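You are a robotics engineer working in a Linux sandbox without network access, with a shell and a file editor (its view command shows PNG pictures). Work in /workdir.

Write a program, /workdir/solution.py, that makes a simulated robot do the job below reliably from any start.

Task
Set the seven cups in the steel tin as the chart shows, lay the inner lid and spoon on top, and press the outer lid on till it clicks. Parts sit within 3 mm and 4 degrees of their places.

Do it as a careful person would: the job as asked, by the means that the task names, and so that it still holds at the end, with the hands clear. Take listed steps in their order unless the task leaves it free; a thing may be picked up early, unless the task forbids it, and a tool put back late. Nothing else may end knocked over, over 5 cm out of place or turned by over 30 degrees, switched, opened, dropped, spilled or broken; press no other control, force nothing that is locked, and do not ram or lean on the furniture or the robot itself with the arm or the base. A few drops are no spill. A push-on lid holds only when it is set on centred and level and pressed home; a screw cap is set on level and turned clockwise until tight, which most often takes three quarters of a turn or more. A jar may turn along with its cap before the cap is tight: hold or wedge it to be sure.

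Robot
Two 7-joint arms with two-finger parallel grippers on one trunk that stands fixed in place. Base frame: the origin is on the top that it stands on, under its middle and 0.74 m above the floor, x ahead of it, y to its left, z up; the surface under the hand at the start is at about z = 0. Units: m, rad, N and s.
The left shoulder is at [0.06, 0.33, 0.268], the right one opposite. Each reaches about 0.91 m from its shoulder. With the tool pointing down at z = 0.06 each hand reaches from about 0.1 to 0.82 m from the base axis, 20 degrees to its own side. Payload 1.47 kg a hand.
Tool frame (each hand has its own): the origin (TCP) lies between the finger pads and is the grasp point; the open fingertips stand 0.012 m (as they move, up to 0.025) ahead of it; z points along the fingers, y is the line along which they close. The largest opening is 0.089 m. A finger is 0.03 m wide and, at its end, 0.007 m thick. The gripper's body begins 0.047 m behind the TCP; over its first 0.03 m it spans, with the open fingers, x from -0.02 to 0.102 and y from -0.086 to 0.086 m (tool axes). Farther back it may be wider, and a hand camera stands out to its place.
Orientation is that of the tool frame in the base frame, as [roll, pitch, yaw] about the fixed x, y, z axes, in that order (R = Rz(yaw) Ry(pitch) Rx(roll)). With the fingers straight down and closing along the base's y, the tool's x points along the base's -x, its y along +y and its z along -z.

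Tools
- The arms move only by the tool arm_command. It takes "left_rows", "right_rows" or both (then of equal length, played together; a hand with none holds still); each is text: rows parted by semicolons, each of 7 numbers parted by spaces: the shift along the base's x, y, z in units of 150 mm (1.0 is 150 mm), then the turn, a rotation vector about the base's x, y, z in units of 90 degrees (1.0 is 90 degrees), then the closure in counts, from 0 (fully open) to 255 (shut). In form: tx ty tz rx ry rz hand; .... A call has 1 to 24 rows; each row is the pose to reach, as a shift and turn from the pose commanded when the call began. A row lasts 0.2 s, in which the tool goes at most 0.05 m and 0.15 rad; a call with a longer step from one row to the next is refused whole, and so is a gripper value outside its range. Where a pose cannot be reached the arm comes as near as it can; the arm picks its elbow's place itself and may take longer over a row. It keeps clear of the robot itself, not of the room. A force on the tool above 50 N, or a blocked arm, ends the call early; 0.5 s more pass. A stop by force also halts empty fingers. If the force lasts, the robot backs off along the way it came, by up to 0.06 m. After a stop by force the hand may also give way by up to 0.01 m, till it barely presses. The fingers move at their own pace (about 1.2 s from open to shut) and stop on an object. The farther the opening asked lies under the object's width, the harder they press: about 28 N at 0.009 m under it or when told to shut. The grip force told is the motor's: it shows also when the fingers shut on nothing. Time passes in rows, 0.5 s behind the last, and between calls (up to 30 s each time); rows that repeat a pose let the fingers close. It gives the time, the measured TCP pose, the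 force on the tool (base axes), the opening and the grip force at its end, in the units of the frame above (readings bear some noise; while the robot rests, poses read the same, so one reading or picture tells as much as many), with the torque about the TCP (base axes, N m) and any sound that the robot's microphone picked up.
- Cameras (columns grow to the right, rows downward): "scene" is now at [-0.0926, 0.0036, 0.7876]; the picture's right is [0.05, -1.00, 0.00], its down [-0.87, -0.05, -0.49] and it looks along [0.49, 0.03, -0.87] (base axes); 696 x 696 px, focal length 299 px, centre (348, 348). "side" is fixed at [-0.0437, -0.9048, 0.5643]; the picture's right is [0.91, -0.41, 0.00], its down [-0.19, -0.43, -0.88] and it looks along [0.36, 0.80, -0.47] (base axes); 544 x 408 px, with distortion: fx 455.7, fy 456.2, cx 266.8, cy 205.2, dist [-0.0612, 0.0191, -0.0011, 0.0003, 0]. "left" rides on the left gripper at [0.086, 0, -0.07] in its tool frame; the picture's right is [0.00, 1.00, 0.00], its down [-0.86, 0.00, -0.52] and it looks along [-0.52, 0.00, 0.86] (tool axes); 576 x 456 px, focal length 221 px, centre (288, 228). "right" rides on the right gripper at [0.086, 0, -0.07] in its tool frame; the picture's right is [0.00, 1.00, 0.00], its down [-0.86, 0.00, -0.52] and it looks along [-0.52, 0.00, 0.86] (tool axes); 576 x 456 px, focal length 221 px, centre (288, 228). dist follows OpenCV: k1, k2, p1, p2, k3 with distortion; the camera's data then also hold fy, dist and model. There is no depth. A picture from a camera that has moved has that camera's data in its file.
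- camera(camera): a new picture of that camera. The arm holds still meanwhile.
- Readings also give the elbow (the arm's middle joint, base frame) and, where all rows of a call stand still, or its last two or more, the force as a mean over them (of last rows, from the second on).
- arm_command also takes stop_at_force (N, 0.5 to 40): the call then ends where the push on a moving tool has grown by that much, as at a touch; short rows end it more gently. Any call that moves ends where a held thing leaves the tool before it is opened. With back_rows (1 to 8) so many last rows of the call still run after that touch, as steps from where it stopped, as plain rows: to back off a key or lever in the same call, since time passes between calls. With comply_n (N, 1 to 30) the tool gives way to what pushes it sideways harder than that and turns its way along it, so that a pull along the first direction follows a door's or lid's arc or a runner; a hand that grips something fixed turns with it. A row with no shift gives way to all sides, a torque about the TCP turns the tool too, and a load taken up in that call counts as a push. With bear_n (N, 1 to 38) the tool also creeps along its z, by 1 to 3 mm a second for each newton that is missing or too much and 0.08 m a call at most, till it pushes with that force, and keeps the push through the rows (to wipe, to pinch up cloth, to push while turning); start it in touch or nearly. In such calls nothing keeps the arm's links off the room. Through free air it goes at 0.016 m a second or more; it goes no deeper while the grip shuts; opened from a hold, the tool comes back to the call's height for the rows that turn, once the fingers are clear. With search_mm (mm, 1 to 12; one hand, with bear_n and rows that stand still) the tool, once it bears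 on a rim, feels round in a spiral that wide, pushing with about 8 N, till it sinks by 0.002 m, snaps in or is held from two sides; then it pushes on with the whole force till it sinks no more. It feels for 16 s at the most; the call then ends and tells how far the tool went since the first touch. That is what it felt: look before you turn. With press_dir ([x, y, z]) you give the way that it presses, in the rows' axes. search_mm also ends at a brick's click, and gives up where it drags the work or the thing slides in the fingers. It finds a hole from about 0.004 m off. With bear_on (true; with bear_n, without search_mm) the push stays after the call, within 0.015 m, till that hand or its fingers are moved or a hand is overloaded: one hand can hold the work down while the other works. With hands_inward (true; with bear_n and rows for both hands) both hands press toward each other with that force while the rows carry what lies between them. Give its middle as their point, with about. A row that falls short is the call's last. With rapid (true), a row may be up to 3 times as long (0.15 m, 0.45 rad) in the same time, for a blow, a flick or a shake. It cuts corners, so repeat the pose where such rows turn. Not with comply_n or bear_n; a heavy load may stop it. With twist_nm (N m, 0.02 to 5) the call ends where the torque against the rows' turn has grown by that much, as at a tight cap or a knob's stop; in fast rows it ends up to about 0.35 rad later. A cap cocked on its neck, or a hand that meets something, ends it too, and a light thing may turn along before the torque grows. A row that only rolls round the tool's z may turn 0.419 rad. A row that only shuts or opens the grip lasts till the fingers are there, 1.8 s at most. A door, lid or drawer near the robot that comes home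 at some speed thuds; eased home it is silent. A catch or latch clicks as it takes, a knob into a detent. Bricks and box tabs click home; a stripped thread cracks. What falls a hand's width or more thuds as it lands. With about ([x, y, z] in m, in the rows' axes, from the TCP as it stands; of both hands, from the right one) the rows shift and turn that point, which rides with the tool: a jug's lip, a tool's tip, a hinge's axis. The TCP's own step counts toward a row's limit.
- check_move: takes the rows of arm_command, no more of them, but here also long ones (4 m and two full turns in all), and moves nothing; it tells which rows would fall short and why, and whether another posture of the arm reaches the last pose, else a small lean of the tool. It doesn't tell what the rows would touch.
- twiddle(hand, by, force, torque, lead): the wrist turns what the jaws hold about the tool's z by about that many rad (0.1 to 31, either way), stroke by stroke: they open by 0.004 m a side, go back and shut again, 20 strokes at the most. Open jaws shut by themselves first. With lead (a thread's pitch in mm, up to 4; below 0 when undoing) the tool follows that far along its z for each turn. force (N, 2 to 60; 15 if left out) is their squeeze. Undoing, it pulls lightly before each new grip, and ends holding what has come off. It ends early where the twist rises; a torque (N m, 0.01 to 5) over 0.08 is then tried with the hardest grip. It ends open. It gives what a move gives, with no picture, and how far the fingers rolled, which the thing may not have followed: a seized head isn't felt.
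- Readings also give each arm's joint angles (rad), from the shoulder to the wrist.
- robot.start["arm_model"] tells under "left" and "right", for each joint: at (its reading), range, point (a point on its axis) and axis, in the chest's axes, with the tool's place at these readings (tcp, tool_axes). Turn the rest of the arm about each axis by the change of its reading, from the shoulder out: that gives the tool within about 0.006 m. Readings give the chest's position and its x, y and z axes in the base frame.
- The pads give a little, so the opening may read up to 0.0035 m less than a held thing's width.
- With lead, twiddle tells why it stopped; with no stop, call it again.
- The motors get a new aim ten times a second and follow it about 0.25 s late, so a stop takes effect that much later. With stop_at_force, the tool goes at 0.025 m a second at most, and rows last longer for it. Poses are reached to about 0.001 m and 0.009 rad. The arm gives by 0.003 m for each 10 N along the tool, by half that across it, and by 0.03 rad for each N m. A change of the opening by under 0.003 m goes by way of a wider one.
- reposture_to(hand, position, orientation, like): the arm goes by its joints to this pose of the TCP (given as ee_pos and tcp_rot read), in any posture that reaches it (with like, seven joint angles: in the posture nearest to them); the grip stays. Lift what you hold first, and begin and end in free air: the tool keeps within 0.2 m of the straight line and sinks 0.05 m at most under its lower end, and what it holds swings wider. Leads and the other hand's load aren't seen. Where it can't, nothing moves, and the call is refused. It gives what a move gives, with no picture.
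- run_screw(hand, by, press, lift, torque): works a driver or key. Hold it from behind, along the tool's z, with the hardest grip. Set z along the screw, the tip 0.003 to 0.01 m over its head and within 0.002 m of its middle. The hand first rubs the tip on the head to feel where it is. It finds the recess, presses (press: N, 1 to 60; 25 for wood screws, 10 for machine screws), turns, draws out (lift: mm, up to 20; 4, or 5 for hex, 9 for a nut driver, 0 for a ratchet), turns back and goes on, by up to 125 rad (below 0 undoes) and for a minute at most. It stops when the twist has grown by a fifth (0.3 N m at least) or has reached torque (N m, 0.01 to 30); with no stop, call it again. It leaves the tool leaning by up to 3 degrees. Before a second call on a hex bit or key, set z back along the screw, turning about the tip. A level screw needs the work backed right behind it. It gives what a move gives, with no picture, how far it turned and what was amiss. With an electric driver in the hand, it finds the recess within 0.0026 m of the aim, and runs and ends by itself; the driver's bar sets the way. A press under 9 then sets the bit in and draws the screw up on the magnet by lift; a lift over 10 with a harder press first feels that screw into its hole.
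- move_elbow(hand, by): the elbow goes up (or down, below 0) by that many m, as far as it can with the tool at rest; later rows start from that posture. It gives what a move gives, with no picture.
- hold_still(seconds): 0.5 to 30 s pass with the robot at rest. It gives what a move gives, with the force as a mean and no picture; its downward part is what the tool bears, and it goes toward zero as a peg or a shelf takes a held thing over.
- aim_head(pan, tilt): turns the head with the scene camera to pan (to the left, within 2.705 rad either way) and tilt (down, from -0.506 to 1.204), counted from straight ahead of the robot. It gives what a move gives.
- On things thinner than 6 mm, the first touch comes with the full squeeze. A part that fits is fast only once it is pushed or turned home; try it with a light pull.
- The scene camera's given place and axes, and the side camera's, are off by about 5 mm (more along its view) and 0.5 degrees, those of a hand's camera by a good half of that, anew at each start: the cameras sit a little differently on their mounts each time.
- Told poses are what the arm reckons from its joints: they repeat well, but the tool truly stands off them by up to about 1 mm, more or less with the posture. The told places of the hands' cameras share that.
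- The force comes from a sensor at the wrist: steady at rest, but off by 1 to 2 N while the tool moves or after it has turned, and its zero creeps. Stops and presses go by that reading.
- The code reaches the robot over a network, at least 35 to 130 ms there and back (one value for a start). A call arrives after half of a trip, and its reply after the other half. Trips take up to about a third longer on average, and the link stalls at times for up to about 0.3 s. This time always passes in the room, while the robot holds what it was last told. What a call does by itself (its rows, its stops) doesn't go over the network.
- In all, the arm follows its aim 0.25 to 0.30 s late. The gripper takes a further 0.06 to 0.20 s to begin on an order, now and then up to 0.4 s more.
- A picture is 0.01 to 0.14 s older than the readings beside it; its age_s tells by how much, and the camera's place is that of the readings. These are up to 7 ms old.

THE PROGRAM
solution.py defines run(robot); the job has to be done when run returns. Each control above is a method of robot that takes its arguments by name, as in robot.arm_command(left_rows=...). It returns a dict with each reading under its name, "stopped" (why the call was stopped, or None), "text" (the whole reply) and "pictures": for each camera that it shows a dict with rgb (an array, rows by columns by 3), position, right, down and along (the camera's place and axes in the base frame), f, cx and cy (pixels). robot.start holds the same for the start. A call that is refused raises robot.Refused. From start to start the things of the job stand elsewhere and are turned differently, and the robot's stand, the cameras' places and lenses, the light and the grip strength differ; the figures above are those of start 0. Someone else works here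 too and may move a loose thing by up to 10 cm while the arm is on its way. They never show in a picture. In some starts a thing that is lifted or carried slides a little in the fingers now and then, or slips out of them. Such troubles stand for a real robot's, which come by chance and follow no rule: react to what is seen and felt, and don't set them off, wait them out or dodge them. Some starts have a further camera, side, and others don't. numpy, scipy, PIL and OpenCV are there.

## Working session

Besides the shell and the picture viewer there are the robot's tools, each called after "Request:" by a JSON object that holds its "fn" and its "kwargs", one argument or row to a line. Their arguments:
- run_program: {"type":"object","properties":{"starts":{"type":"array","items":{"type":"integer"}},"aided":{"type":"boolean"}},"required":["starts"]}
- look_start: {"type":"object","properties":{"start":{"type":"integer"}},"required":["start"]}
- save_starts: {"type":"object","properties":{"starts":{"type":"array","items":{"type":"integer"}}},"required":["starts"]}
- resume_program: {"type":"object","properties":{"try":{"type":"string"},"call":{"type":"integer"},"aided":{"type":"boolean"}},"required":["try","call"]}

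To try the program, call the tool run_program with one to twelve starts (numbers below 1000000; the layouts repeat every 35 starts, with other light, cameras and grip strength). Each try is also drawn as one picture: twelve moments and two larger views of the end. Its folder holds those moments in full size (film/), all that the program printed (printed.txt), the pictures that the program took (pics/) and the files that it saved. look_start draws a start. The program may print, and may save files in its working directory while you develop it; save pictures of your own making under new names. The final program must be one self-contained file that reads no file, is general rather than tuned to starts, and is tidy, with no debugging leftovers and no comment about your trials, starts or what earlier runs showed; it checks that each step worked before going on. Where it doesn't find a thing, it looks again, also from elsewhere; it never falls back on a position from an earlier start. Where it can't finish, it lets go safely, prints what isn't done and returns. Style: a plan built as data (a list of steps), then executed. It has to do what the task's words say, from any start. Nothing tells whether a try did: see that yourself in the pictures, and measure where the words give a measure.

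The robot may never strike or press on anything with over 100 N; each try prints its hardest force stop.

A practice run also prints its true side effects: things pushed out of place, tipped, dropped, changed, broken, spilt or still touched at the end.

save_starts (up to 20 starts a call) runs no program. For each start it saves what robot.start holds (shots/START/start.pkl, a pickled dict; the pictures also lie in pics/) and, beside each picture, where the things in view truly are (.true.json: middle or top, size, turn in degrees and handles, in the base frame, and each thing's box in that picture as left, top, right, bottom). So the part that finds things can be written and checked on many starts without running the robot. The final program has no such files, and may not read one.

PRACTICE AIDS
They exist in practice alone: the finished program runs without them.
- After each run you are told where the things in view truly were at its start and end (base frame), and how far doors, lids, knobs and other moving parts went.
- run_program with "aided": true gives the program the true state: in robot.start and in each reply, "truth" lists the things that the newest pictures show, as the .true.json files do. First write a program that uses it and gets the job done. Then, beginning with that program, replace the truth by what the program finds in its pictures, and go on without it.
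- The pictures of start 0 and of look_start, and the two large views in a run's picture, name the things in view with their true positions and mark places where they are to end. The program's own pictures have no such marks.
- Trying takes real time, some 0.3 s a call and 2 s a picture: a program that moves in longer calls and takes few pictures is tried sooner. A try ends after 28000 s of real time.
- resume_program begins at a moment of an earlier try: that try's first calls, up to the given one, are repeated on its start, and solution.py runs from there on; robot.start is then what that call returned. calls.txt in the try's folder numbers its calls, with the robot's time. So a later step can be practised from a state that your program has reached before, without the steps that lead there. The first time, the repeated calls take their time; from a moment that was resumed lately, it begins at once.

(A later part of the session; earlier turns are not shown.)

View /workdir/view/a.png

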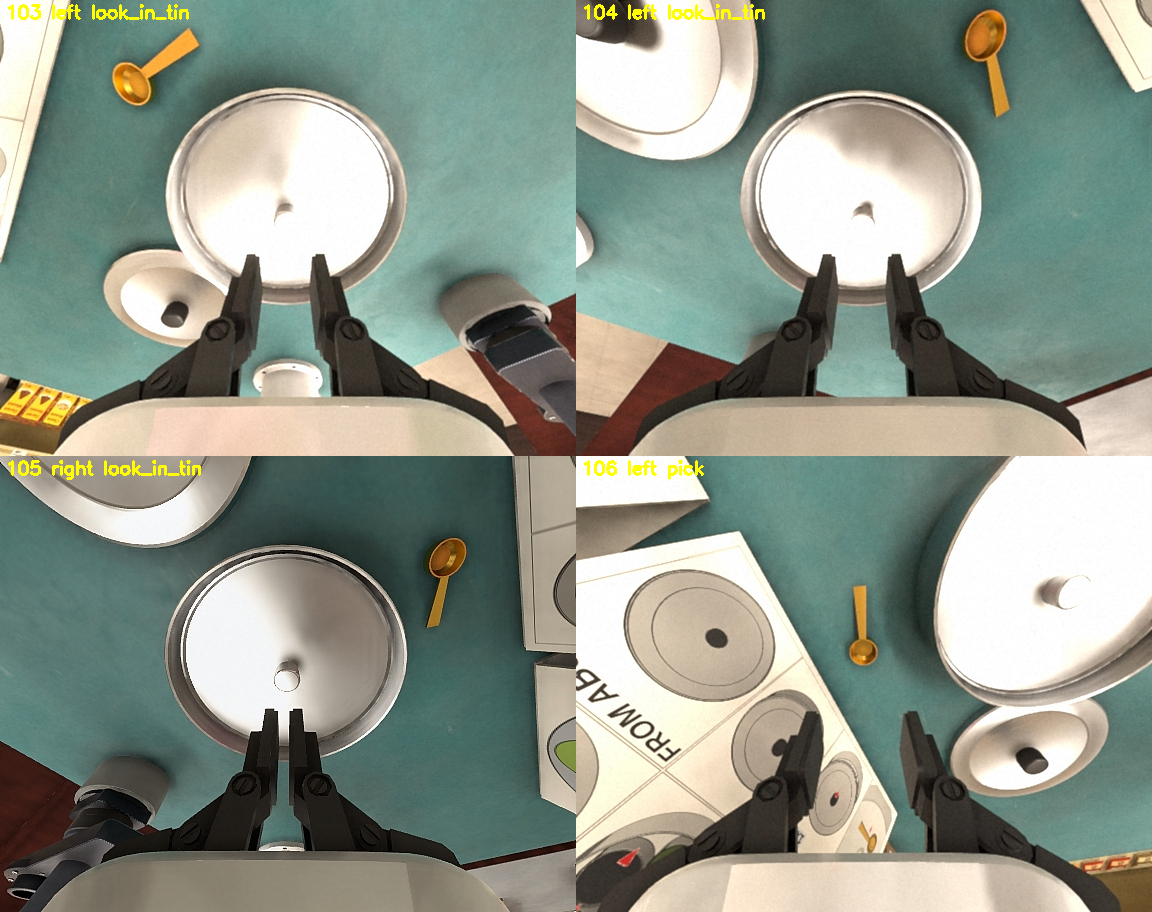

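```bash
cd /workdir/dev; wc -l src/*.py; cat src/6_job.py
```

```text
  100 src/1_head.py
  227 src/2_geom.py
  412 src/3_vision.py
  113 src/4_rig.py
  171 src/5_scout.py
  452 src/6_job.py
 1475 total


# ---------------------------------------------------------------- the job

ALL_YAWS = np.radians(np.arange(0, 360, 7.5))
LEANS = (0, 0.15, -0.15, 0.3, -0.3, 0.45, -0.45, 0.6, -0.6, 0.75)
SPOON_TURNS = np.array([0, 0.25, -0.25, 0.5, -0.5])
SLACK = 0.018           # how much wider than a part the fingers come down round it
TIGHT_SLACK = 0.007     # the same inside the tin
RIM_OPENING = 0.035     # at which the corners of the fingertips rest on a cup's rim
ROUNDS = 12             # of looking and carrying, at most, for each step


def opening_for(part, foot):
    return SHAPES[part].width + (TIGHT_SLACK if foot[2] > 0 else SLACK)


def short_of(wanted, lengths):
    return np.clip(wanted - lengths, 0, None)


class Job(Scout):
    """Carries the parts to their places."""

    def __init__(self, robot):
        super().__init__(robot)
        self.troubles = Counter()   # (hand, part, lean) -> extra cost, for having gone wrong
        self.laid = []              # the steps whose parts are in the tin

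    # -- choosing hand and grip

    def place_of(self, step):
        axes = unit(np.array([self.up, self.up + np.pi / 2]))
        return lifted(self.table.feet["tin"][:2] + step.offset @ axes, step.height)

    def holds(self, hand, part, foot, hold, yaws, lean, extra=0.0):
        """(cost, pose) of the ways to hold the part at that place, the best first."""
        poses = grip_poses(part, foot, hold, yaws, lean)
        approach = np.stack([at_height(poses, z) for z in np.linspace(poses[0, 2], HOVER_Z, 6)])
        opening = opening_for(part, foot)
        gap = self.table.clearance(hand, approach, opening, [part, *self.packed]).min(0)
        points, radii = hand_at(poses, opening)
        other_arm = (np.linalg.norm(points[..., :2] - BASES[OTHER[hand]], axis=-1) - radii).min(-1)
        reach, _, _, roll, _ = to_polar(hand, poses).T
        usable = in_reach(hand, approach).all(0) & (gap > 0.002) & (np.abs(roll) < 2.65)
        cost = (extra + self.troubles[hand, part, lean] + abs(lean) + reach + 0.02 * roll**4
                + 40 * short_of(0.17, other_arm) + 100 * short_of(0.237, wrist_place(hand, poses)[0])
                + 60 * short_of(0.02, gap) + 400 * short_of(0.008, gap))
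        return [(cost[k], poses[k]) for k in np.argsort(cost) if usable[k]]

    def final_moves(self, step):
        """Moves that end in the part's place; picks is empty where it has to be fetched first."""
        part, foot, place = step.part, self.table.feet[step.part], self.place_of(step)
        if part == "spoon":     # its handle stays on the camera's side of the fingers
            yaws = [([self.table.spoon_yaw + turn], [self.up - np.pi / 2 + turn], 2 * abs(turn))
                    for turn in SPOON_TURNS]
        elif any(step.offset):  # the fingers close along the ring
            along_ring = self.up + np.arctan2(*step.offset[::-1]) + np.array([0, np.pi])
            yaws = [(along_ring if foot[2] > 0 else ALL_YAWS, along_ring, 0)]
        else:
            yaws = [(ALL_YAWS, ALL_YAWS, 0)]
        for hand, lean, (pick_yaws, put_yaws, extra) in product(BASES, LEANS[:3], yaws):
            puts = self.holds(hand, part, place, step.hold, put_yaws, lean,
                              extra + 15 * abs(lean) + 0.3 * (hand != self.hand))
            if puts:
                yield Move(hand, step.hold, self.holds(hand, part, foot, step.hold, pick_yaws, lean), puts)

    def relay_moves(self, part, finals):
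        """Moves to free spots from which a final move can go on, with a leaning hand if need be."""
        hold, foot = SHAPES[part].hold, self.table.feet[part]
        free = self.table.free_spots(part, foot)
        yaws = [(ALL_YAWS, ALL_YAWS[::3])]
        if part == "spoon":
            yaws = [(self.table.spoon_yaw + flip + SPOON_TURNS, self.up - np.pi / 2 + flip + SPOON_TURNS)
                    for flip in (0, np.pi)]
        for hand, lean, (pick_yaws, put_yaws) in product(BASES, LEANS, yaws):
            picks = self.holds(hand, part, foot, hold, pick_yaws, lean)
            for last in BASES if picks else ():
                near = (spot for spot in free
                        if max(np.linalg.norm(spot[:2] - BASES[arm]) for arm in (hand, last)) < 0.62)
                for spot in islice(near, 0, 9, 4):
                    puts = self.holds(hand, part, spot, hold, put_yaws, lean)
                    yield from (Move(hand, hold, picks, puts, spot, Move(last, final.hold, [], final.puts))
                                for final in finals if puts and final.hand == last)

    def moves(self, step):
        """All moves for a step, the safest first."""
        finals = list(self.final_moves(step))
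        direct = sorted((move for move in finals if move.picks), key=lambda move: move.cost)
        yield from (move for move in direct if move.cost < 2.2)
        yield from sorted([*direct, *self.relay_moves(step.part, finals)], key=lambda move: move.cost)

    def reachable(self, hand, ways):
        """Whether the arm can come to one of these poses; ways is cut down till that is its first."""
        self.work_with(hand)
        while ways and self.route(hand, at_height(ways[0][1], HOVER_Z), ways[0][1]) is None:
            ways[:] = [way for way in ways if abs(wrap(way[1][3] - ways[0][1][3])) > 0.35]
        return bool(ways)

    def choose(self, step):
        for move in self.moves(step):
            needs = [(move.then.hand, move.then.puts)] if move.then else []
            needs += [(move.hand, move.puts), (move.hand, move.picks)]
            if all(ways for _, ways in needs) and all(self.reachable(*need) for need in needs):
                ends = [at_height(ways[0][1], CARRY_Z + move.hold) for ways in (move.picks, move.puts)]
                carries = self.table.clear_paths(move.hand, *ends, SHAPES[step.part].width, Load(step.part, move.hold))
                if next(carries, None) is not None:
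                    return move
        raise Setback(f"no hand can take the {step.part} to its place")

    # -- handling

    def grip_at(self, part, hold, planned, turn):
        """The planned grip, moved to where the part is now known to stand."""
        foot = self.table.feet[part]
        yaw = self.table.spoon_yaw - turn if part == "spoon" else planned[3]
        ways = self.holds(self.hand, part, foot, hold, [yaw], planned[4])
        if not ways or np.linalg.norm((ways[0][1] - planned)[:2]) > 0.03 or abs(wrap(yaw - planned[3])) > 0.35:
            raise Setback(f"the {part} needs another grip where it stands")
        return ways[0][1]

    def pick(self, part, move):
        hand, rig, shape = self.hand, self.rig, SHAPES[part]
        hold, (_, planned) = move.hold, move.picks[0]
        rig.opening[hand] = opening_for(part, self.table.feet[part])
        turn = self.table.spoon_yaw - planned[3]
        self.travel(hand, at_height(planned, HOVER_Z), then=planned)
        view = rig.look(hand)
        self.note(view)
        self.measure(view, part)
        grip = self.grip_at(part, hold, planned, turn)
        above = min(self.table.feet[part][2] + shape.top + 0.04, HOVER_Z - 0.02)
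        rig.move(hand, at_height(grip, above + 0.02), 0.02)
        rig.move(hand, at_height(grip, above), 0.01)
        self.measure(rig.look(hand), part)
        if rig.feel(hand, self.grip_at(part, hold, grip, turn)):
            raise Blocked(f"the fingers met something beside the {part}")
        rig.set_opening(hand, 0)
        if abs(rig.width(hand) - shape.width) > 0.004:
            raise Setback(f"the fingers did not close on the {part}")
        position, axes = rig.frame(hand)
        self.load = Load(part, hold, (self.table.feet[part] - position) @ axes * (1, 0, 1), turn, rig.pose(hand)[4])
        if move.spot is None:
            self.held(rig.look(hand), self.table.feet[part][2])
        rig.move(hand, rig.pose(hand) + [0, 0, 0.01, 0, 0], 0.005)
        self.rise(CARRY_Z + hold)
        self.check_grip()

    def check_grip(self):
        if self.rig.width(self.hand) < SHAPES[self.load.part].width - 0.008:
            raise Setback(f"the {self.load.part} has slipped out")

    def held(self, view, height=None):
        """Foot and yaw of the load, which may have slid; height is that of its foot if it stands."""
        self.check_grip()
        load, shape = self.load, SHAPES[self.load.part]
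        upright = np.r_[self.rig.pose(self.hand)[:4], load.lean]
        position, axes, hand_yaw = upright[:3], tool_axes(upright), upright[3]
        guess, yaw = position + axes @ load.grasp, hand_yaw + load.turn
        if height is None:      # the load tips with the hand
            view = view.turned(axes @ self.rig.frame(self.hand)[1].T, position)
        else:
            guess[2] = height
        if load.part == "spoon":
            foot, yaw, share = fit_spoon(view, guess, yaw, height_known=True)
            if height is None and np.linalg.norm(foot - guess) > 0.0012:
                foot, yaw, share = fit_spoon(view, guess, yaw, height_known=False)
        elif height is None:
            foot, share = fit_held(view, load.part, guess)
        else:
            rim = find_rim(view, load.part, guess + (0, 0, shape.rim), shape.edge, 0.011, 0.001)
            foot, share = rim.middle - (0, 0, shape.rim), rim.share
        if share < 0.5:
            raise Setback(f"the {load.part} sits askew in the fingers")
        load.grasp, load.turn = (foot - position) @ axes, yaw - hand_yaw
        return foot, yaw

    def release(self, foot):
        part, pose = self.load.part, self.rig.pose(self.hand)
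        if part not in self.packed:
            self.rig.move(self.hand, pose + [0, 0, 0.001, 0, 0])
        self.rig.set_opening(self.hand, SHAPES[part].width + TIGHT_SLACK)
        self.table.put(part, foot, 0.02, pose[3] + self.load.turn)
        self.load = None
        self.rise(HOVER_Z)

    def set_down(self, pose, spot):
        """Stand the load on the table."""
        hand, rig, part = self.hand, self.rig, self.load.part
        self.travel(hand, at_height(pose, CARRY_Z + self.load.hold))
        rig.move(hand, at_height(pose, pose[2] + 0.05))
        self.check_grip()
        rig.feel(hand, pose - [0, 0, 0.015, 0, 0])
        self.check_grip()
        self.release(spot)
        self.note(rig.look(hand))

    def aim(self, step):
        """The pose at the present height that has the load right over its place, and the load's height."""
        view = self.rig.look(self.hand)
        foot, yaw = self.held(view)
        if "lid" not in step.part:
            self.measure(view, "tin")
        pose = self.rig.pose(self.hand)
        pose[:2] += (self.place_of(step) - foot)[:2]
        if step.part == "spoon":
            pose[3] += wrap(self.up - np.pi / 2 - yaw)
        pose[4] = self.load.lean
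        return pose, foot[2]

    def lower(self, step, pose):
        """Bring the load to its place and down till it touches; give how far above its place that is."""
        hand, rig = self.hand, self.rig
        self.travel(hand, at_height(pose, CARRY_Z + step.hold))
        off_the_rim = replace(step, offset=0.95 * np.array(step.offset))
        for _ in range(4):
            pose, height = self.aim(off_the_rim)
            miss = np.linalg.norm(pose[:2] - rig.pose(hand)[:2])
            rig.move(hand, pose)
            if miss < 0.003:
                break
        entry = SHAPES["tin"].top + 0.004 if "lid" in step.part else 0.048
        for _ in range(3):
            if rig.feel(hand, at_height(pose, pose[2] - height + entry)):
                break
            pose, height = self.aim(step)
            rig.move(hand, pose - [0, 0, 0.002, 0, 0])
            touched = rig.feel(hand, at_height(pose, pose[2] - height + step.height - 0.008))
            self.check_grip()
            gap = rig.pose(hand)[2] - (pose[2] - height) - step.height
            if touched and -0.005 < gap < step.gap:
                return gap
            self.rise(pose[2] - height + entry + 0.005)
        raise Setback(f"the {step.part} did not go down into its place")

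    def clicks_under(self, *forces):
        """Bear down on the load with one force after the other; tell whether it clicked."""
        for force in forces:
            self.rig.stay(self.hand, rows=8, bear_n=force)
            if any(sound in str(self.rig.state.get("heard")) for sound in ("snap", "click")):
                return True
            self.check_grip()
        return False

    def press_home(self, gap):
        """Press the outer lid, now this far above its place, till it clicks."""
        hand, rig = self.hand, self.rig
        home = rig.pose(hand)[2] - gap
        above = at_height(rig.pose(hand), home + 0.012)
        clicked = self.clicks_under(6, 14)
        for _ in range(5):
            if clicked or rig.pose(hand)[2] < home + 0.003:
                break
            # The lid rides on the rim. The torque tells on which side, and it is shifted that way.
            about_x, about_y, _ = rig.state[f"{hand}_wrist_torque"]
            above[:2] += 0.0015 * unit(np.arctan2(about_x, -about_y))
            self.rise(above[2])
            rig.move(hand, above)
            rig.feel(hand, at_height(above, home - 0.008))
            clicked = self.clicks_under(6, 14)
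        if not (clicked or self.clicks_under(22, 30, 36)):
            raise Setback("the outer lid did not click")

    def carry(self, step):
        """Take the part to a spot on the way, or to its place: then it is still held, this far above it."""
        move = self.choose(step)
        (_, pick), (_, put) = move.picks[0], move.puts[0]
        if move.spot is None and "lid" in step.part:    # the lid will hide the tin
            self.travel(self.hand, at_height(put, HOVER_Z))
            self.measure(self.rig.look(self.hand), "tin")
        try:
            self.pick(step.part, move)
            if move.spot is not None:
                return self.set_down(put, move.spot)
            if "tin" not in self.table.feet:
                raise Setback("the tin has gone")
            return self.lower(step, put)
        except Setback as setback:
            self.troubles[move.hand, step.part, pick[4]] += 1 if isinstance(setback, Blocked) else 0.3
            raise

    def slide(self, step, miss):
        """Shift a cup that stands this far off its place, by bearing lightly on its rim."""
        moves = sorted(self.final_moves(step), key=lambda move: move.puts[0][0])
        move = next((move for move in moves if self.reachable(move.hand, move.puts)), None)
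        if move is None:
            raise Setback(f"no hand can reach the {step.part}")
        hand, rig, pose = move.hand, self.rig, move.puts[0][1]
        rig.opening[hand] = RIM_OPENING
        self.travel(hand, at_height(pose, HOVER_Z), then=pose)
        self.measure(rig.look(hand), "tin")
        pose = grip_poses(step.part, self.place_of(step) + miss, CUP.top + 0.024, [pose[3]], pose[4])[0]
        rig.move(hand, at_height(pose, HOVER_Z - 0.03))
        rig.move(hand, pose + [0, 0, 0.01, 0, 0], 0.01)
        if not rig.feel(hand, pose - [0, 0, 0.008, 0, 0]) or abs(rig.pose(hand)[2] - pose[2]) > 0.005:
            raise Setback(f"the fingertips did not come to rest on the {step.part}")
        rig.stay(hand, rows=3, bear_n=5)
        rig.command(hand, line(rig.pose(hand), rig.pose(hand) - np.r_[miss, 0, 0], 0.0007), bear_n=5)
        self.rise(HOVER_Z)

    def misfit(self, step):
        """How far the part, as last measured, is from its place; 1 is the most that will do."""
        miss, turn = self.table.feet[step.part] - self.place_of(step), 0
        if step.part == "spoon":    # its middle counts, not its bowl
            turn = wrap(self.table.spoon_yaw - self.up + np.pi / 2)
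            miss += lifted(0.0225 * turn * unit(self.up), 0)
        return max(np.linalg.norm(miss) / 0.003, abs(turn) / 0.04)

    def views_into_tin(self):
        """Views from above the tin, from one side after another. The tin is measured in each."""
        for hand, roll in product((self.hand, OTHER[self.hand]), (0, 1.5)):
            self.work_with(hand)
            self.rig.opening[hand] = WIDE_OPEN
            reach, bearing, *_ = to_polar(hand, np.r_[self.table.feet["tin"], 0, 0])
            if self.visit(hand, (max(reach, 0.24), bearing, HOVER_Z, roll, 0)):
                view = self.rig.look(hand)
                self.measure(view, "tin")
                yield view

    # -- the actions of the plan: each takes one go at its step and tells whether the step is done

    def lay(self, step, leeway):
        hemmed_in = step.hold == BRIM_HOLD      # it cannot be gripped again, and is left to tidy
        if self.misfit(step) < (3 if hemmed_in else leeway):
            self.packed.add(step.part)
            self.laid.append(step)
            return True
        if self.carry(step) is not None:
            self.release(self.place_of(step))
            view = self.rig.look(self.hand)
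            self.measure(view, "tin")
            self.measure(view, step.part)
        return False

    def tidy(self, _, leeway):
        """Measure all the cups once more, for a later one may have pushed them, and slide the worst back."""
        misses = {}
        for view in self.views_into_tin():
            for cup in self.laid:
                with suppress(Setback):
                    self.measure(view, cup.part)
                    misses[cup.part] = self.misfit(cup), self.table.feet[cup.part] - self.place_of(cup), cup
                self.table.put(cup.part, self.place_of(cup), 0.003)
            if len(misses) == len(self.laid):
                break
        if not misses:
            raise Setback("no cup shows in the tin")
        misfit, miss, cup = max(misses.values(), key=lambda found: found[0])
        if misfit >= leeway:
            self.slide(cup, miss)
        return misfit < leeway

    def close(self, step, _):
        gap = self.carry(step)
        if gap is None:
            return False
        self.press_home(gap)
        self.packed.add(step.part)
        self.release(self.place_of(step))
        self.measure(self.rig.look(self.hand), step.part)
        return True

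    # -- setbacks

    def let_go(self):
        """Get the hand up and empty; what it holds is stood on the table."""
        hand, rig, load = self.hand, self.rig, self.load
        if load and rig.width(hand) > SHAPES[load.part].width - 0.008 and rig.opening[hand] == 0:
            self.rise(CARRY_Z + load.hold)
            pose = rig.pose(hand)
            for spot in [*self.table.free_spots(load.part, pose)[:24:3], self.table.feet[load.part]]:
                ways = self.holds(hand, load.part, spot, load.hold, ALL_YAWS, pose[4])
                if self.reachable(hand, ways):
                    return self.set_down(ways[0][1], spot)
            raise Setback(f"nowhere to stand the {load.part}")
        if load:
            del self.table.feet[load.part]
            self.load = None
        if rig.opening[hand] == 0:
            rig.set_opening(hand, min(rig.width(hand) + TIGHT_SLACK, WIDE_OPEN))
        self.rise(HOVER_Z)

    def located(self, step):
        return step.part in self.table.feet and "tin" in self.table.feet

    def look_in_tin(self, step):
        """Look whether the part has come to lie in the tin, and measure both if it has."""
        self.table.feet.pop(step.part, None)
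        for view in self.views_into_tin():
            for sighting in find_in_tin(view, step.part, self.table.feet["tin"], step.height):
                self.table.put(step.part, sighting.foot, 0.01, sighting.yaw)
                with suppress(Setback):
                    return self.measure(view, step.part)

    def recover(self, step):
        """Empty the hand and look for the part and the tin; tell whether both are found."""
        feet = self.table.feet
        self.let_go()
        self.note(self.rig.look(self.hand))
        self.note(self.rig.look("scene"))
        if self.search(lambda: "tin" in feet) and (step.part not in feet or feet[step.part][2] > 0):
            self.look_in_tin(step)
        return "tin" in feet and self.search(lambda: self.located(step))

    def perform(self, step):
        """Do one step, trying again after setbacks; tell whether it is done."""
        upset = False
        for leeway in np.linspace(0.72, 1, ROUNDS):
            try:
                if (upset or not self.located(step)) and not self.recover(step):
                    return False
                upset = False
                self.table.feet.update((laid.part, self.place_of(laid)) for laid in self.laid)
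                if getattr(self, step.action)(step, leeway):
                    return True
            except Setback as setback:
                print(f"{step.action} {step.part}: {setback}")
                if step.part in self.packed:    # the lid has clicked all the same
                    return True
                upset = True
        return False


def make_plan(chart):
    """The steps in the leaflet's order. chart lists the middle cup, then the ring anticlockwise from the top."""
    ring = [(spice, tuple(RING * unit(k * np.pi / 3))) for k, spice in enumerate(chart[1:])]
    return [
        Step("lay", chart[0], (0, 0), 0.004, CUP.hold),
        *(Step("lay", spice, offset, 0.004, CUP.hold) for spice, offset in ring[0::2]),
        *(Step("lay", spice, offset, 0.004, BRIM_HOLD, gap=0.013) for spice, offset in ring[1::2]),
        Step("tidy", "tin"),
        Step("lay", "inner lid", (0, 0), 0.040, SHAPES["inner lid"].hold),
        Step("lay", "spoon", (-0.049, 0.0225), 0.043, SHAPES["spoon"].hold),
        Step("close", "outer lid", (0, 0), 0.053, SHAPES["outer lid"].hold, gap=0.012),
    ]


def run(robot):
    job = Job(robot)
    try:
        job.survey()
    except Setback as setback:
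        print(f"Nothing is packed: {setback}")
        return
    plan = make_plan(job.chart)
    while plan and job.perform(plan[0]):
        plan.pop(0)
    with suppress(Setback):
        job.let_go()
        job.park(job.hand)
    if plan:
        print("Not done:", ", ".join(f"{step.action} {step.part}" for step in plan))
```

```bash
cd /workdir/dev; cat src/1_head.py src/2_geom.py; cat debug.py
```

```text
"""Pack the spice tin: seven cups as the chart shows, inner lid, spoon, outer lid.

Lengths are in metres and angles in radians, in the base frame. A pose of a hand
is (x, y, z, yaw, lean): yaw is the direction in which its camera sticks out, and
a positive lean tips the wrist that way, so that the fingers always close level.
"""
from collections import Counter
from contextlib import suppress
from copy import copy
from dataclasses import dataclass, replace
from itertools import islice, product

import cv2
import numpy as np
from scipy.ndimage import gaussian_filter1d, maximum_filter, maximum_filter1d, median_filter
from scipy.optimize import least_squares, linear_sum_assignment
from scipy.spatial import Delaunay
from scipy.spatial.transform import Rotation


# ---------------------------------------------------------------- the kit

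@dataclass(frozen=True)
class Shape:
    radius: float         # of the whole outline
    edge: float           # radius of the circle by which a camera finds it
    rim: float            # height of that circle above the part's foot
    top: float            # height of the whole part
    width: float = 0.0    # between the fingers
    hold: float = 0.0     # height of the TCP above the foot while it is held


CUP = Shape(radius=0.0285, edge=0.0284, rim=0.0355, top=0.036, width=0.057, hold=0.038)
SPICES = ("turmeric", "chili", "coriander", "mustard", "cardamom", "cumin", "salt")
SHAPES = {
    "tin": Shape(radius=0.0925, edge=0.0915, rim=0.0623, top=0.063),
    "inner lid": Shape(radius=0.0875, edge=0.0878, rim=0.0056, top=0.019, width=0.0215, hold=0.0323),
    "outer lid": Shape(radius=0.097, edge=0.0935, rim=0.0126, top=0.035, width=0.030, hold=0.0394),
    "spoon": Shape(radius=0.0135, edge=0.0135, rim=0.013, top=0.013, width=0.027, hold=0.028),
    **dict.fromkeys(SPICES, CUP),
    "salt": replace(CUP, rim=0.0363),   # against white, only the very top of the rim shows
}
BRIM_HOLD = 0.0496      # a cup that goes in next to others is held by its brim
SPOON_LENGTH = 0.0585   # from the middle of the bowl to the end of the handle
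RING = 0.0595           # from the middle of the tin to the middle of an outer cup
BOARD_LEAN = np.radians(30)


@dataclass
class Step:
    action: str           # the method of Job that does it
    part: str
    offset: tuple = (0, 0)      # the part's place from the tin's middle: up and left on the chart
    height: float = 0.0   # of its foot in that place
    hold: float = 0.0     # height of the TCP above its foot
    gap: float = 0.004    # how far above that place the first touch may come


@dataclass
class Load:
    """A part in the fingers."""
    part: str
    hold: float           # height of the TCP above its foot
    grasp: np.ndarray = None    # its foot in the tool frame
    turn: float = 0.0     # from the hand's yaw to the spoon's handle
    lean: float = 0.0     # of the hand, when the part is upright


@dataclass
class Stand:
    """Something that stands at the back: a board, a carton or the wall."""
    foot: np.ndarray      # middle of its front edge on the table
    back: float           # direction from the front to the back
    length: float
    height: float
    lean: float = 0.0


@dataclass
class Move:
    """A way to carry a part. picks and puts list (cost, pose), the best first."""
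    hand: str
    hold: float
    picks: list
    puts: list
    spot: np.ndarray = None     # a stop on the table, where the part cannot go straight to its place
    then: "Move" = None         # the move that goes on from there

    @property
    def cost(self):
        return sum(ways[0][0] for ways in (self.picks, self.puts) if ways) + (self.then.cost + 1 if self.then else 0)


class Setback(Exception):
    """A step has not worked as it should."""


class Blocked(Setback):
    """The arm could not go where it was meant to."""


# ---------------------------------------------------------------- arm geometry

BASES = {"left": np.array([0.06, 0.33]), "right": np.array([0.06, -0.33])}
OTHER = {"left": "right", "right": "left"}
SHOULDER_Z, UPPER_ARM, FOREARM, WRIST_OFFSET, HAND = 0.268, 0.2977, 0.3512, 0.076, 0.247
WIDE_OPEN = 0.0888
HOVER_Z = 0.14          # of an empty hand on its way
CARRY_Z = 0.079         # of a held part's foot on its way


def wrap(angle):
    return (angle + np.pi) % (2 * np.pi) - np.pi


def unit(angle):
    return np.stack([np.cos(angle), np.sin(angle)], -1)


def lifted(xy, z):
    return np.insert(xy, 2, z, axis=-1)


def tool_axes(poses):
    yaw, lean = poses[..., 3], poses[..., 4]
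    c, s, cl, sl = np.cos(yaw), np.sin(yaw), np.cos(lean), np.sin(lean)
    rows = [[c * cl, s, -c * sl], [s * cl, -c, -s * sl], [-sl, 0 * c, -cl]]
    return np.stack([np.stack(row, -1) for row in rows], -2)


def at_height(poses, z):
    result = poses.copy()
    result[..., 2] = z
    return result


def to_polar(hand, poses):
    """(reach, bearing, z, roll, lean) about the arm's own base."""
    x, y = np.moveaxis(poses[..., :2] - BASES[hand], -1, 0)
    bearing = np.arctan2(y, x)
    roll = wrap(poses[..., 3] - bearing)
    return np.stack([np.hypot(x, y), bearing, poses[..., 2], roll, poses[..., 4]], -1)


def from_polar(hand, polar):
    reach, bearing, z, roll, lean = np.moveaxis(np.asarray(polar, float), -1, 0)
    x, y = np.moveaxis(BASES[hand] + reach[..., None] * unit(bearing), -1, 0)
    return np.stack([x, y, z, bearing + roll, lean], -1)


def line(start, goal, pace):
    """Poses on the straight way to the goal, pace apart at most."""
    change = np.r_[goal[:3] - start[:3], wrap(goal[3:] - start[3:])]
    rows = max(np.linalg.norm(change[:3]) / pace, np.linalg.norm(change[3:]) / 0.1)
    return start + change * np.linspace(0, 1, int(rows) + 2)[1:, None]


def sweep(hand, stations):
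    """Poses on the way round the arm's base through these polar stations."""
    legs = []
    for a, b in zip(stations, stations[1:]):
        d = b - a
        rows = max(np.linalg.norm([d[0], d[1] * max(a[0], b[0]), d[2]]) / 0.035,
                   np.hypot(d[1] + d[3], d[4]) / 0.125)
        legs.append(a + d * np.linspace(0, 1, int(rows) + 2)[1:, None])
    return from_polar(hand, np.vstack(legs))


def wrist_place(hand, poses):
    """Reach, bearing and height of the wrist from the shoulder."""
    wrist = poses[..., :3] - HAND * tool_axes(poses)[..., 2] - np.r_[BASES[hand], SHOULDER_Z]
    x, y, z = np.moveaxis(wrist, -1, 0)
    return np.hypot(x, y), np.arctan2(y, x), z


def in_reach(hand, poses):
    reach, _, z = wrist_place(hand, poses)
    return (reach > 0.222) & (np.hypot(reach - WRIST_OFFSET, z) < 0.637)


def arm_angles(hand, poses):
    """Bearing, upper arm's lean and elbow's bend, with the elbow straight up."""
    reach, bearing, z = wrist_place(hand, poses)
    span = np.clip(np.hypot(reach - WRIST_OFFSET, z), 0.06, 0.648)
    at_shoulder = np.arccos((UPPER_ARM**2 + span**2 - FOREARM**2) / (2 * UPPER_ARM * span))
    bend = np.arccos((span**2 - UPPER_ARM**2 - FOREARM**2) / (2 * UPPER_ARM * FOREARM))
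    return bearing, np.arctan2(reach - WRIST_OFFSET, z) - at_shoulder, bend


def easy_posture(hand, pose):
    """Joint angles without any twist in the arm, for an upright hand."""
    bearing, lean, bend = arm_angles(hand, pose)
    shoulder, elbow = lean - 0.177, bend + 0.4
    sign = -1 if hand == "left" else 1
    return np.array([sign * bearing, shoulder, 0, elbow, 0, np.pi - shoulder - elbow,
                     sign * wrap(bearing - pose[3])])


def hand_balls(opening):
    """Balls (x, y, z, radius) in the tool frame that cover the hand and the wrist."""
    half = opening / 2
    balls = [(0.092, 0, -0.08, 0.024), (0.06, 0, -0.105, 0.012), (-0.045, 0, -0.1, 0.028),
             (0, 0, -0.17, 0.045), (0, 0, -0.24, 0.055)]
    for side in (-1, 1):
        balls += [(x, side * (half + 0.0035), z, 0.005)
                  for x, z in product((-0.011, 0, 0.011), (0.017, 0.003))]
        balls += [(0, side * (half + out), z, radius) for out, z, radius in (
            (0.008, 0.002, 0.007), (0.008, -0.02, 0.013), (0.022, -0.036, 0.012), (0.035, -0.055, 0.013))]
        balls += [(0, side * 0.028, -0.075, 0.032), (0, side * 0.02, -0.12, 0.04)]
    return np.array(balls)


def hand_at(poses, opening):
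    """Middles and radii of those balls for a hand at these poses."""
    balls = hand_balls(opening)
    return poses[..., None, :3] + balls[:, :3] @ np.swapaxes(tool_axes(poses), -1, -2), balls[:, 3]


def grip_poses(part, foot, hold, yaws, lean):
    """Poses that hold an upright part; a leaning hand turns about the ends of its pads."""
    poses = np.array([(*foot, yaw, lean) for yaw in yaws])
    poses[:, 2] += hold - 0.018 + (0 if part in SPICES else 0.014 * abs(np.sin(lean)))
    poses[:, :3] -= 0.018 * tool_axes(poses)[..., 2]
    return poses


def room_for(part):
    return SPOON_LENGTH if part == "spoon" else SHAPES[part].radius


class Table:
    """What is known to stand on the table, and how near a hand comes to it."""

    def __init__(self):
        self.feet = {}          # part -> middle of its foot (the spoon's: of its bowl)
        self.doubts = {}        # part -> how far off that may be
        self.spoon_yaw = 0.0    # from the bowl to the handle
        self.stands = []
        self.used = list(BASES.values())    # all places at which something has stood

    def put(self, part, foot, doubt, yaw=None):
        self.feet[part], self.doubts[part] = foot, doubt
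        self.used.append(foot[:2])
        if part == "spoon" and yaw is not None:
            self.spoon_yaw = yaw

    def taken(self, part, foot):
        """Whether another part is known to stand where this one would."""
        return any(np.linalg.norm((foot - there)[:2]) < 0.6 * (SHAPES[part].radius + SHAPES[other].radius)
                   for other, there in self.feet.items() if other != part)

    def drums(self, but):
        """(x, y, inner radius, outer radius, top) of everything that is round."""
        drums = [(0, 0, -1, 0.058, 0.13), (-0.09, 0, -1, 0.06, 0.9)]
        for base in BASES.values():
            drums += [(*base, -1, 0.064, 0.02), (*base, -1, 0.052, 0.33), (*base - (0.075, 0), -1, 0.03, 0.05)]
        for part, (x, y, z) in self.feet.items():
            shape = SHAPES[part]
            if part in but:
                continue
            drums.append((x, y, shape.radius - 0.002 if part == "tin" else -1, shape.radius, z + shape.rim))
            if part == "spoon":
                drums += [(*((x, y) + along * unit(self.spoon_yaw)), -1, 0.009, z + shape.top)
                          for along in (0.02, 0.035, 0.05)]
            elif shape.top > shape.rim:
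                drums.append((x, y, -1, shape.width / 2, z + shape.top))
        return drums

    def distance(self, points, but=()):
        xy, z = points[..., :2], points[..., 2]
        least = np.full(z.shape, np.inf)
        for x, y, inner, outer, top in self.drums(but):
            radius = np.hypot(xy[..., 0] - x, xy[..., 1] - y)
            least = np.minimum(least, np.maximum(np.maximum(radius - outer, inner - radius), z - top))
        for stand in self.stands:
            behind = (xy - stand.foot) @ unit(stand.back)
            beside = np.abs((xy - stand.foot) @ unit(stand.back + np.pi / 2)) - stand.length / 2
            before = z * np.sin(stand.lean) - behind * np.cos(stand.lean)
            least = np.minimum(least, np.maximum(np.maximum(before, beside), z - stand.height))
        return least

    def clearance(self, hand, poses, opening, but=(), load=None):
        """For each pose, the least gap round the hand, the elbow and a load."""
        points, radii = hand_at(poses, opening)
        gap = (self.distance(points, but) - radii).min(-1)
        bearing, lean, _ = arm_angles(hand, poses)
        elbow = np.concatenate([BASES[hand] + UPPER_ARM * np.sin(lean)[..., None] * unit(bearing),
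                                SHOULDER_Z + UPPER_ARM * np.cos(lean)[..., None]], -1)
        gap = np.minimum(gap, self.distance(elbow, but) - 0.075)
        if load:
            ring = lifted(room_for(load.part) * unit(np.arange(16) * np.pi / 8), -load.hold)
            gap = np.minimum(gap, self.distance(poses[..., None, :3] + ring, but).min(-1))
        return gap

    def clear_paths(self, hand, start, goal, opening, load=None):
        """Paths that keep off everything, the shortest first."""
        def gaps(poses):
            return self.clearance(hand, poses, opening, [load.part] if load else [], load)

        def detour(via):
            (reach, _), bearing, lift = via
            place = BASES[hand] + reach * unit(bearing)
            return np.linalg.norm(place - start[:2]) + np.linalg.norm(place - goal[:2]) + 3 * lift

        a, b = to_polar(hand, start), to_polar(hand, goal)
        reaches = ((0.25, 0), (0.33, 0), (0.42, 0), a[[0, 4]], b[[0, 4]])
        ways = [[a, b]]
        for (reach, lean), bearing, lift in sorted(product(reaches, np.arange(-1.5, 1.6, 0.3), (0, 0.08)), key=detour):
            z = max(a[2], b[2]) + lift
            turning = [np.array([reach, bearing, z, end[3], lean]) for end in (a, b)]
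            ways.append([a, at_height(a, z), *turning, at_height(b, z), b] if lift else [a, *turning, b])
        needed = min(0.009, gaps(np.array([start, goal])).min() - 0.003)
        for path in (sweep(hand, way) for way in ways):
            if in_reach(hand, path[2:]).all() and gaps(path).min() > needed:
                yield path

    def free_spots(self, part, near):
        """Places between the things on the table with room for the part, the nearest first."""
        grid = np.array(list(product(np.arange(0, 0.7, 0.025), np.arange(-0.7, 0.7, 0.025), [-0.05])))
        grid = grid[Delaunay(self.used).find_simplex(grid[:, :2]) >= 0]
        shunned = [((0, 0), 0.18), *((base, 0.24) for base in BASES.values())]
        shunned += [(self.feet["tin"][:2], 0.1)] if "tin" in self.feet else []
        for middle, least in shunned:
            grid = grid[np.linalg.norm(grid[:, :2] - middle, axis=1) > least]
        spots = grid[self.distance(grid, [part]) > room_for(part) + 0.025] * [1, 1, 0]
        return sorted(spots, key=lambda spot: np.linalg.norm(spot[:2] - near[:2]))



# ======== development only ========
import pickle, time, inspect, builtins, traceback
np.set_printoptions(precision=1, suppress=True, linewidth=170)
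NAMES={'steel spice tin':'tin','inner lid':'inner lid','outer lid':'outer lid','brass spoon':'spoon','mustard seed cup':'mustard',**{s+' cup':s for s in SPICES}}
_n=[0]; _J=[None]; _last={}
def print(*a):
    with open('log.txt','a') as f: builtins.print(f"{_J[0].rig.state['time_s']:.0f} #{_n[0]-1}",*a,file=f)
def _foot(t):
    f=np.array([*t['centre'][:2],t['foot_top_z'][0]])
    if t['name']=='brass spoon': f[:2]-=0.0225*unit(np.radians(t['yaw']))
    return f
_init=Job.__init__
def _i(self,robot): _init(self,robot); _J[0]=self
Job.__init__=_i
_view=Rig.view
def _v(self,reply,camera):
    v=_view(self,reply,camera); J=_J[0]
    r=dict(pictures={camera:dict(reply['pictures'][camera])},truth=reply.get('truth',[]),state={k:x for k,x in self.state.items() if k not in('pictures','text','truth')},
           load=J.load and (J.load.part,J.load.hold),where=inspect.stack()[2].function,packed=list(J.packed),up=J.up,mount=self.mounts[camera],feet=dict(J.table.feet))
    r['pictures'][camera]['jpg']=cv2.imencode('.jpg',r['pictures'][camera].pop('rgb'),[1,97,cv2.IMWRITE_JPEG_SAMPLING_FACTOR,cv2.IMWRITE_JPEG_SAMPLING_FACTOR_444])[1]
    pickle.dump(r,open(f"shot_{_n[0]:03d}.pkl",'wb')); _n[0]+=1
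    v.T={NAMES[t['name']]:t for t in r['truth'] if t['name'] in NAMES}
    for p,t in v.T.items():
        f=_foot(t)
        if not(J.load and J.load.part==p) and p in _last and (np.linalg.norm(f-_last[p])>.004 or t['tilt']>2): print('MOVED',p,_last[p]*1000,f*1000,t['tilt'])
        _last[p]=f
    if J.load: _last.pop(J.load.part,None)
    return v
Rig.view=_v
_fr=find_rim; _rim=[None]
def find_rim(*a): _rim[0]=_fr(*a); return _rim[0]
_fs=fit_spoon
def fit_spoon(*a,**k): r=_fs(*a,**k); _rim[0]=Rim(None,0,r[2],None); return r
_fk=find_knob
def find_knob(*a): r=_fk(*a); _rim[0]=Rim(None,0,r[1],None); return r
_fm=fit_mount
def fit_mount(views,rims): r=_fm(views,rims); print('mount',r[0]*1000,round(r[2],2),[round(float(x.share),2) for x in rims]); return r
_measure=Scout.measure
def _m(self,view,part):
    try: _measure(self,view,part)
    finally: print('  measure',part,'share',_rim[0] and round(float(_rim[0].share),2),'err',(self.table.feet[part]-_foot(view.T[part]))*1000 if part in view.T and part in self.table.feet else None)
Scout.measure=_m
_held=Job.held
def _h(self,view,height=None):
    g=self.load.grasp.copy(); r=None; p=self.load.part
    try: r=_held(self,view,height); return r
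    finally:
        d=(self.load.grasp-g)*1000
        print('  held',p,'share',round(float(_rim[0].share),2),'change',d,'SLID' if height is None and np.linalg.norm(d)>2 else '','err',((r[0]-_foot(view.T[p]))*1000,view.T[p]['tilt']) if p in view.T and r else None)
Job.held=_h
_choose=Job.choose
def _c(self,step):
    m=_choose(self,step); print('move',step.part,m.hand,'cost',round(m.cost,1),'lean',m.picks[0][1][4],'RELAY' if m.then else ''); return m
Job.choose=_c
_feel=Rig.feel
def _f(self,hand,goal):
    t=_feel(self,hand,goal)
    if t: print('  touch at',round((self.pose(hand)[2]-goal[2])*1000-8,1),str(self.state['stopped'])[:50])
    return t
Rig.feel=_f
_ip=Job.misfit
def _p(self,step):
    m=_ip(self,step); f=self.table.feet[step.part]
    if f[2]>0: print('result' if step.part not in self.packed else 'check',step.part,'OK' if m<.74 else 'OFF',(f-self.place_of(step))[:2]*1000,'true',((_last[step.part]-_last['tin']-self.place_of(step)+self.table.feet['tin'])[:2]*1000) if step.part in _last and 'tin' in _last else None,round(m,2))
    return m
Job.misfit=_p
_cf=Rig.can_follow
def _can(self,hand,path,then=None):
    ok=_cf(self,hand,path,then)
    if not ok: print('      no',hand,to_polar(hand,path[-1])*100)
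    return ok
Rig.can_follow=_can
_sv=Scout.survey
def _s(self):
    try: _sv(self)
    finally: print('survey',self.chart,round(np.degrees(self.up),1),{p:round(float(np.linalg.norm(f-_last[p]))*1000) for p,f in self.table.feet.items() if p in _last},set(SHAPES)-set(self.table.feet))
Scout.survey=_s
_run=run
def run(robot):
    t=time.time()
    try: _run(robot)
    except Exception: print(traceback.format_exc()[-1500:]); builtins.print('EXC')
    print('real',round(time.time()-t))
_call=Rig.call
def _cl(self,control,**a):
    _call(self,control,**a); s=self.state
    if 'bear_n' in a: print('press',a['bear_n'],'search' if 'search_mm' in a else '',s.get('heard'),max(abs(s[h+'_wrist_force'][2]) for h in BASES),str(s['stopped'])[:60])
    elif s['stopped'] and 'stop_at_force' not in a and 'held thing' not in s['stopped']: print('STOP',s['stopped'][:100])
Rig.call=_cl
```

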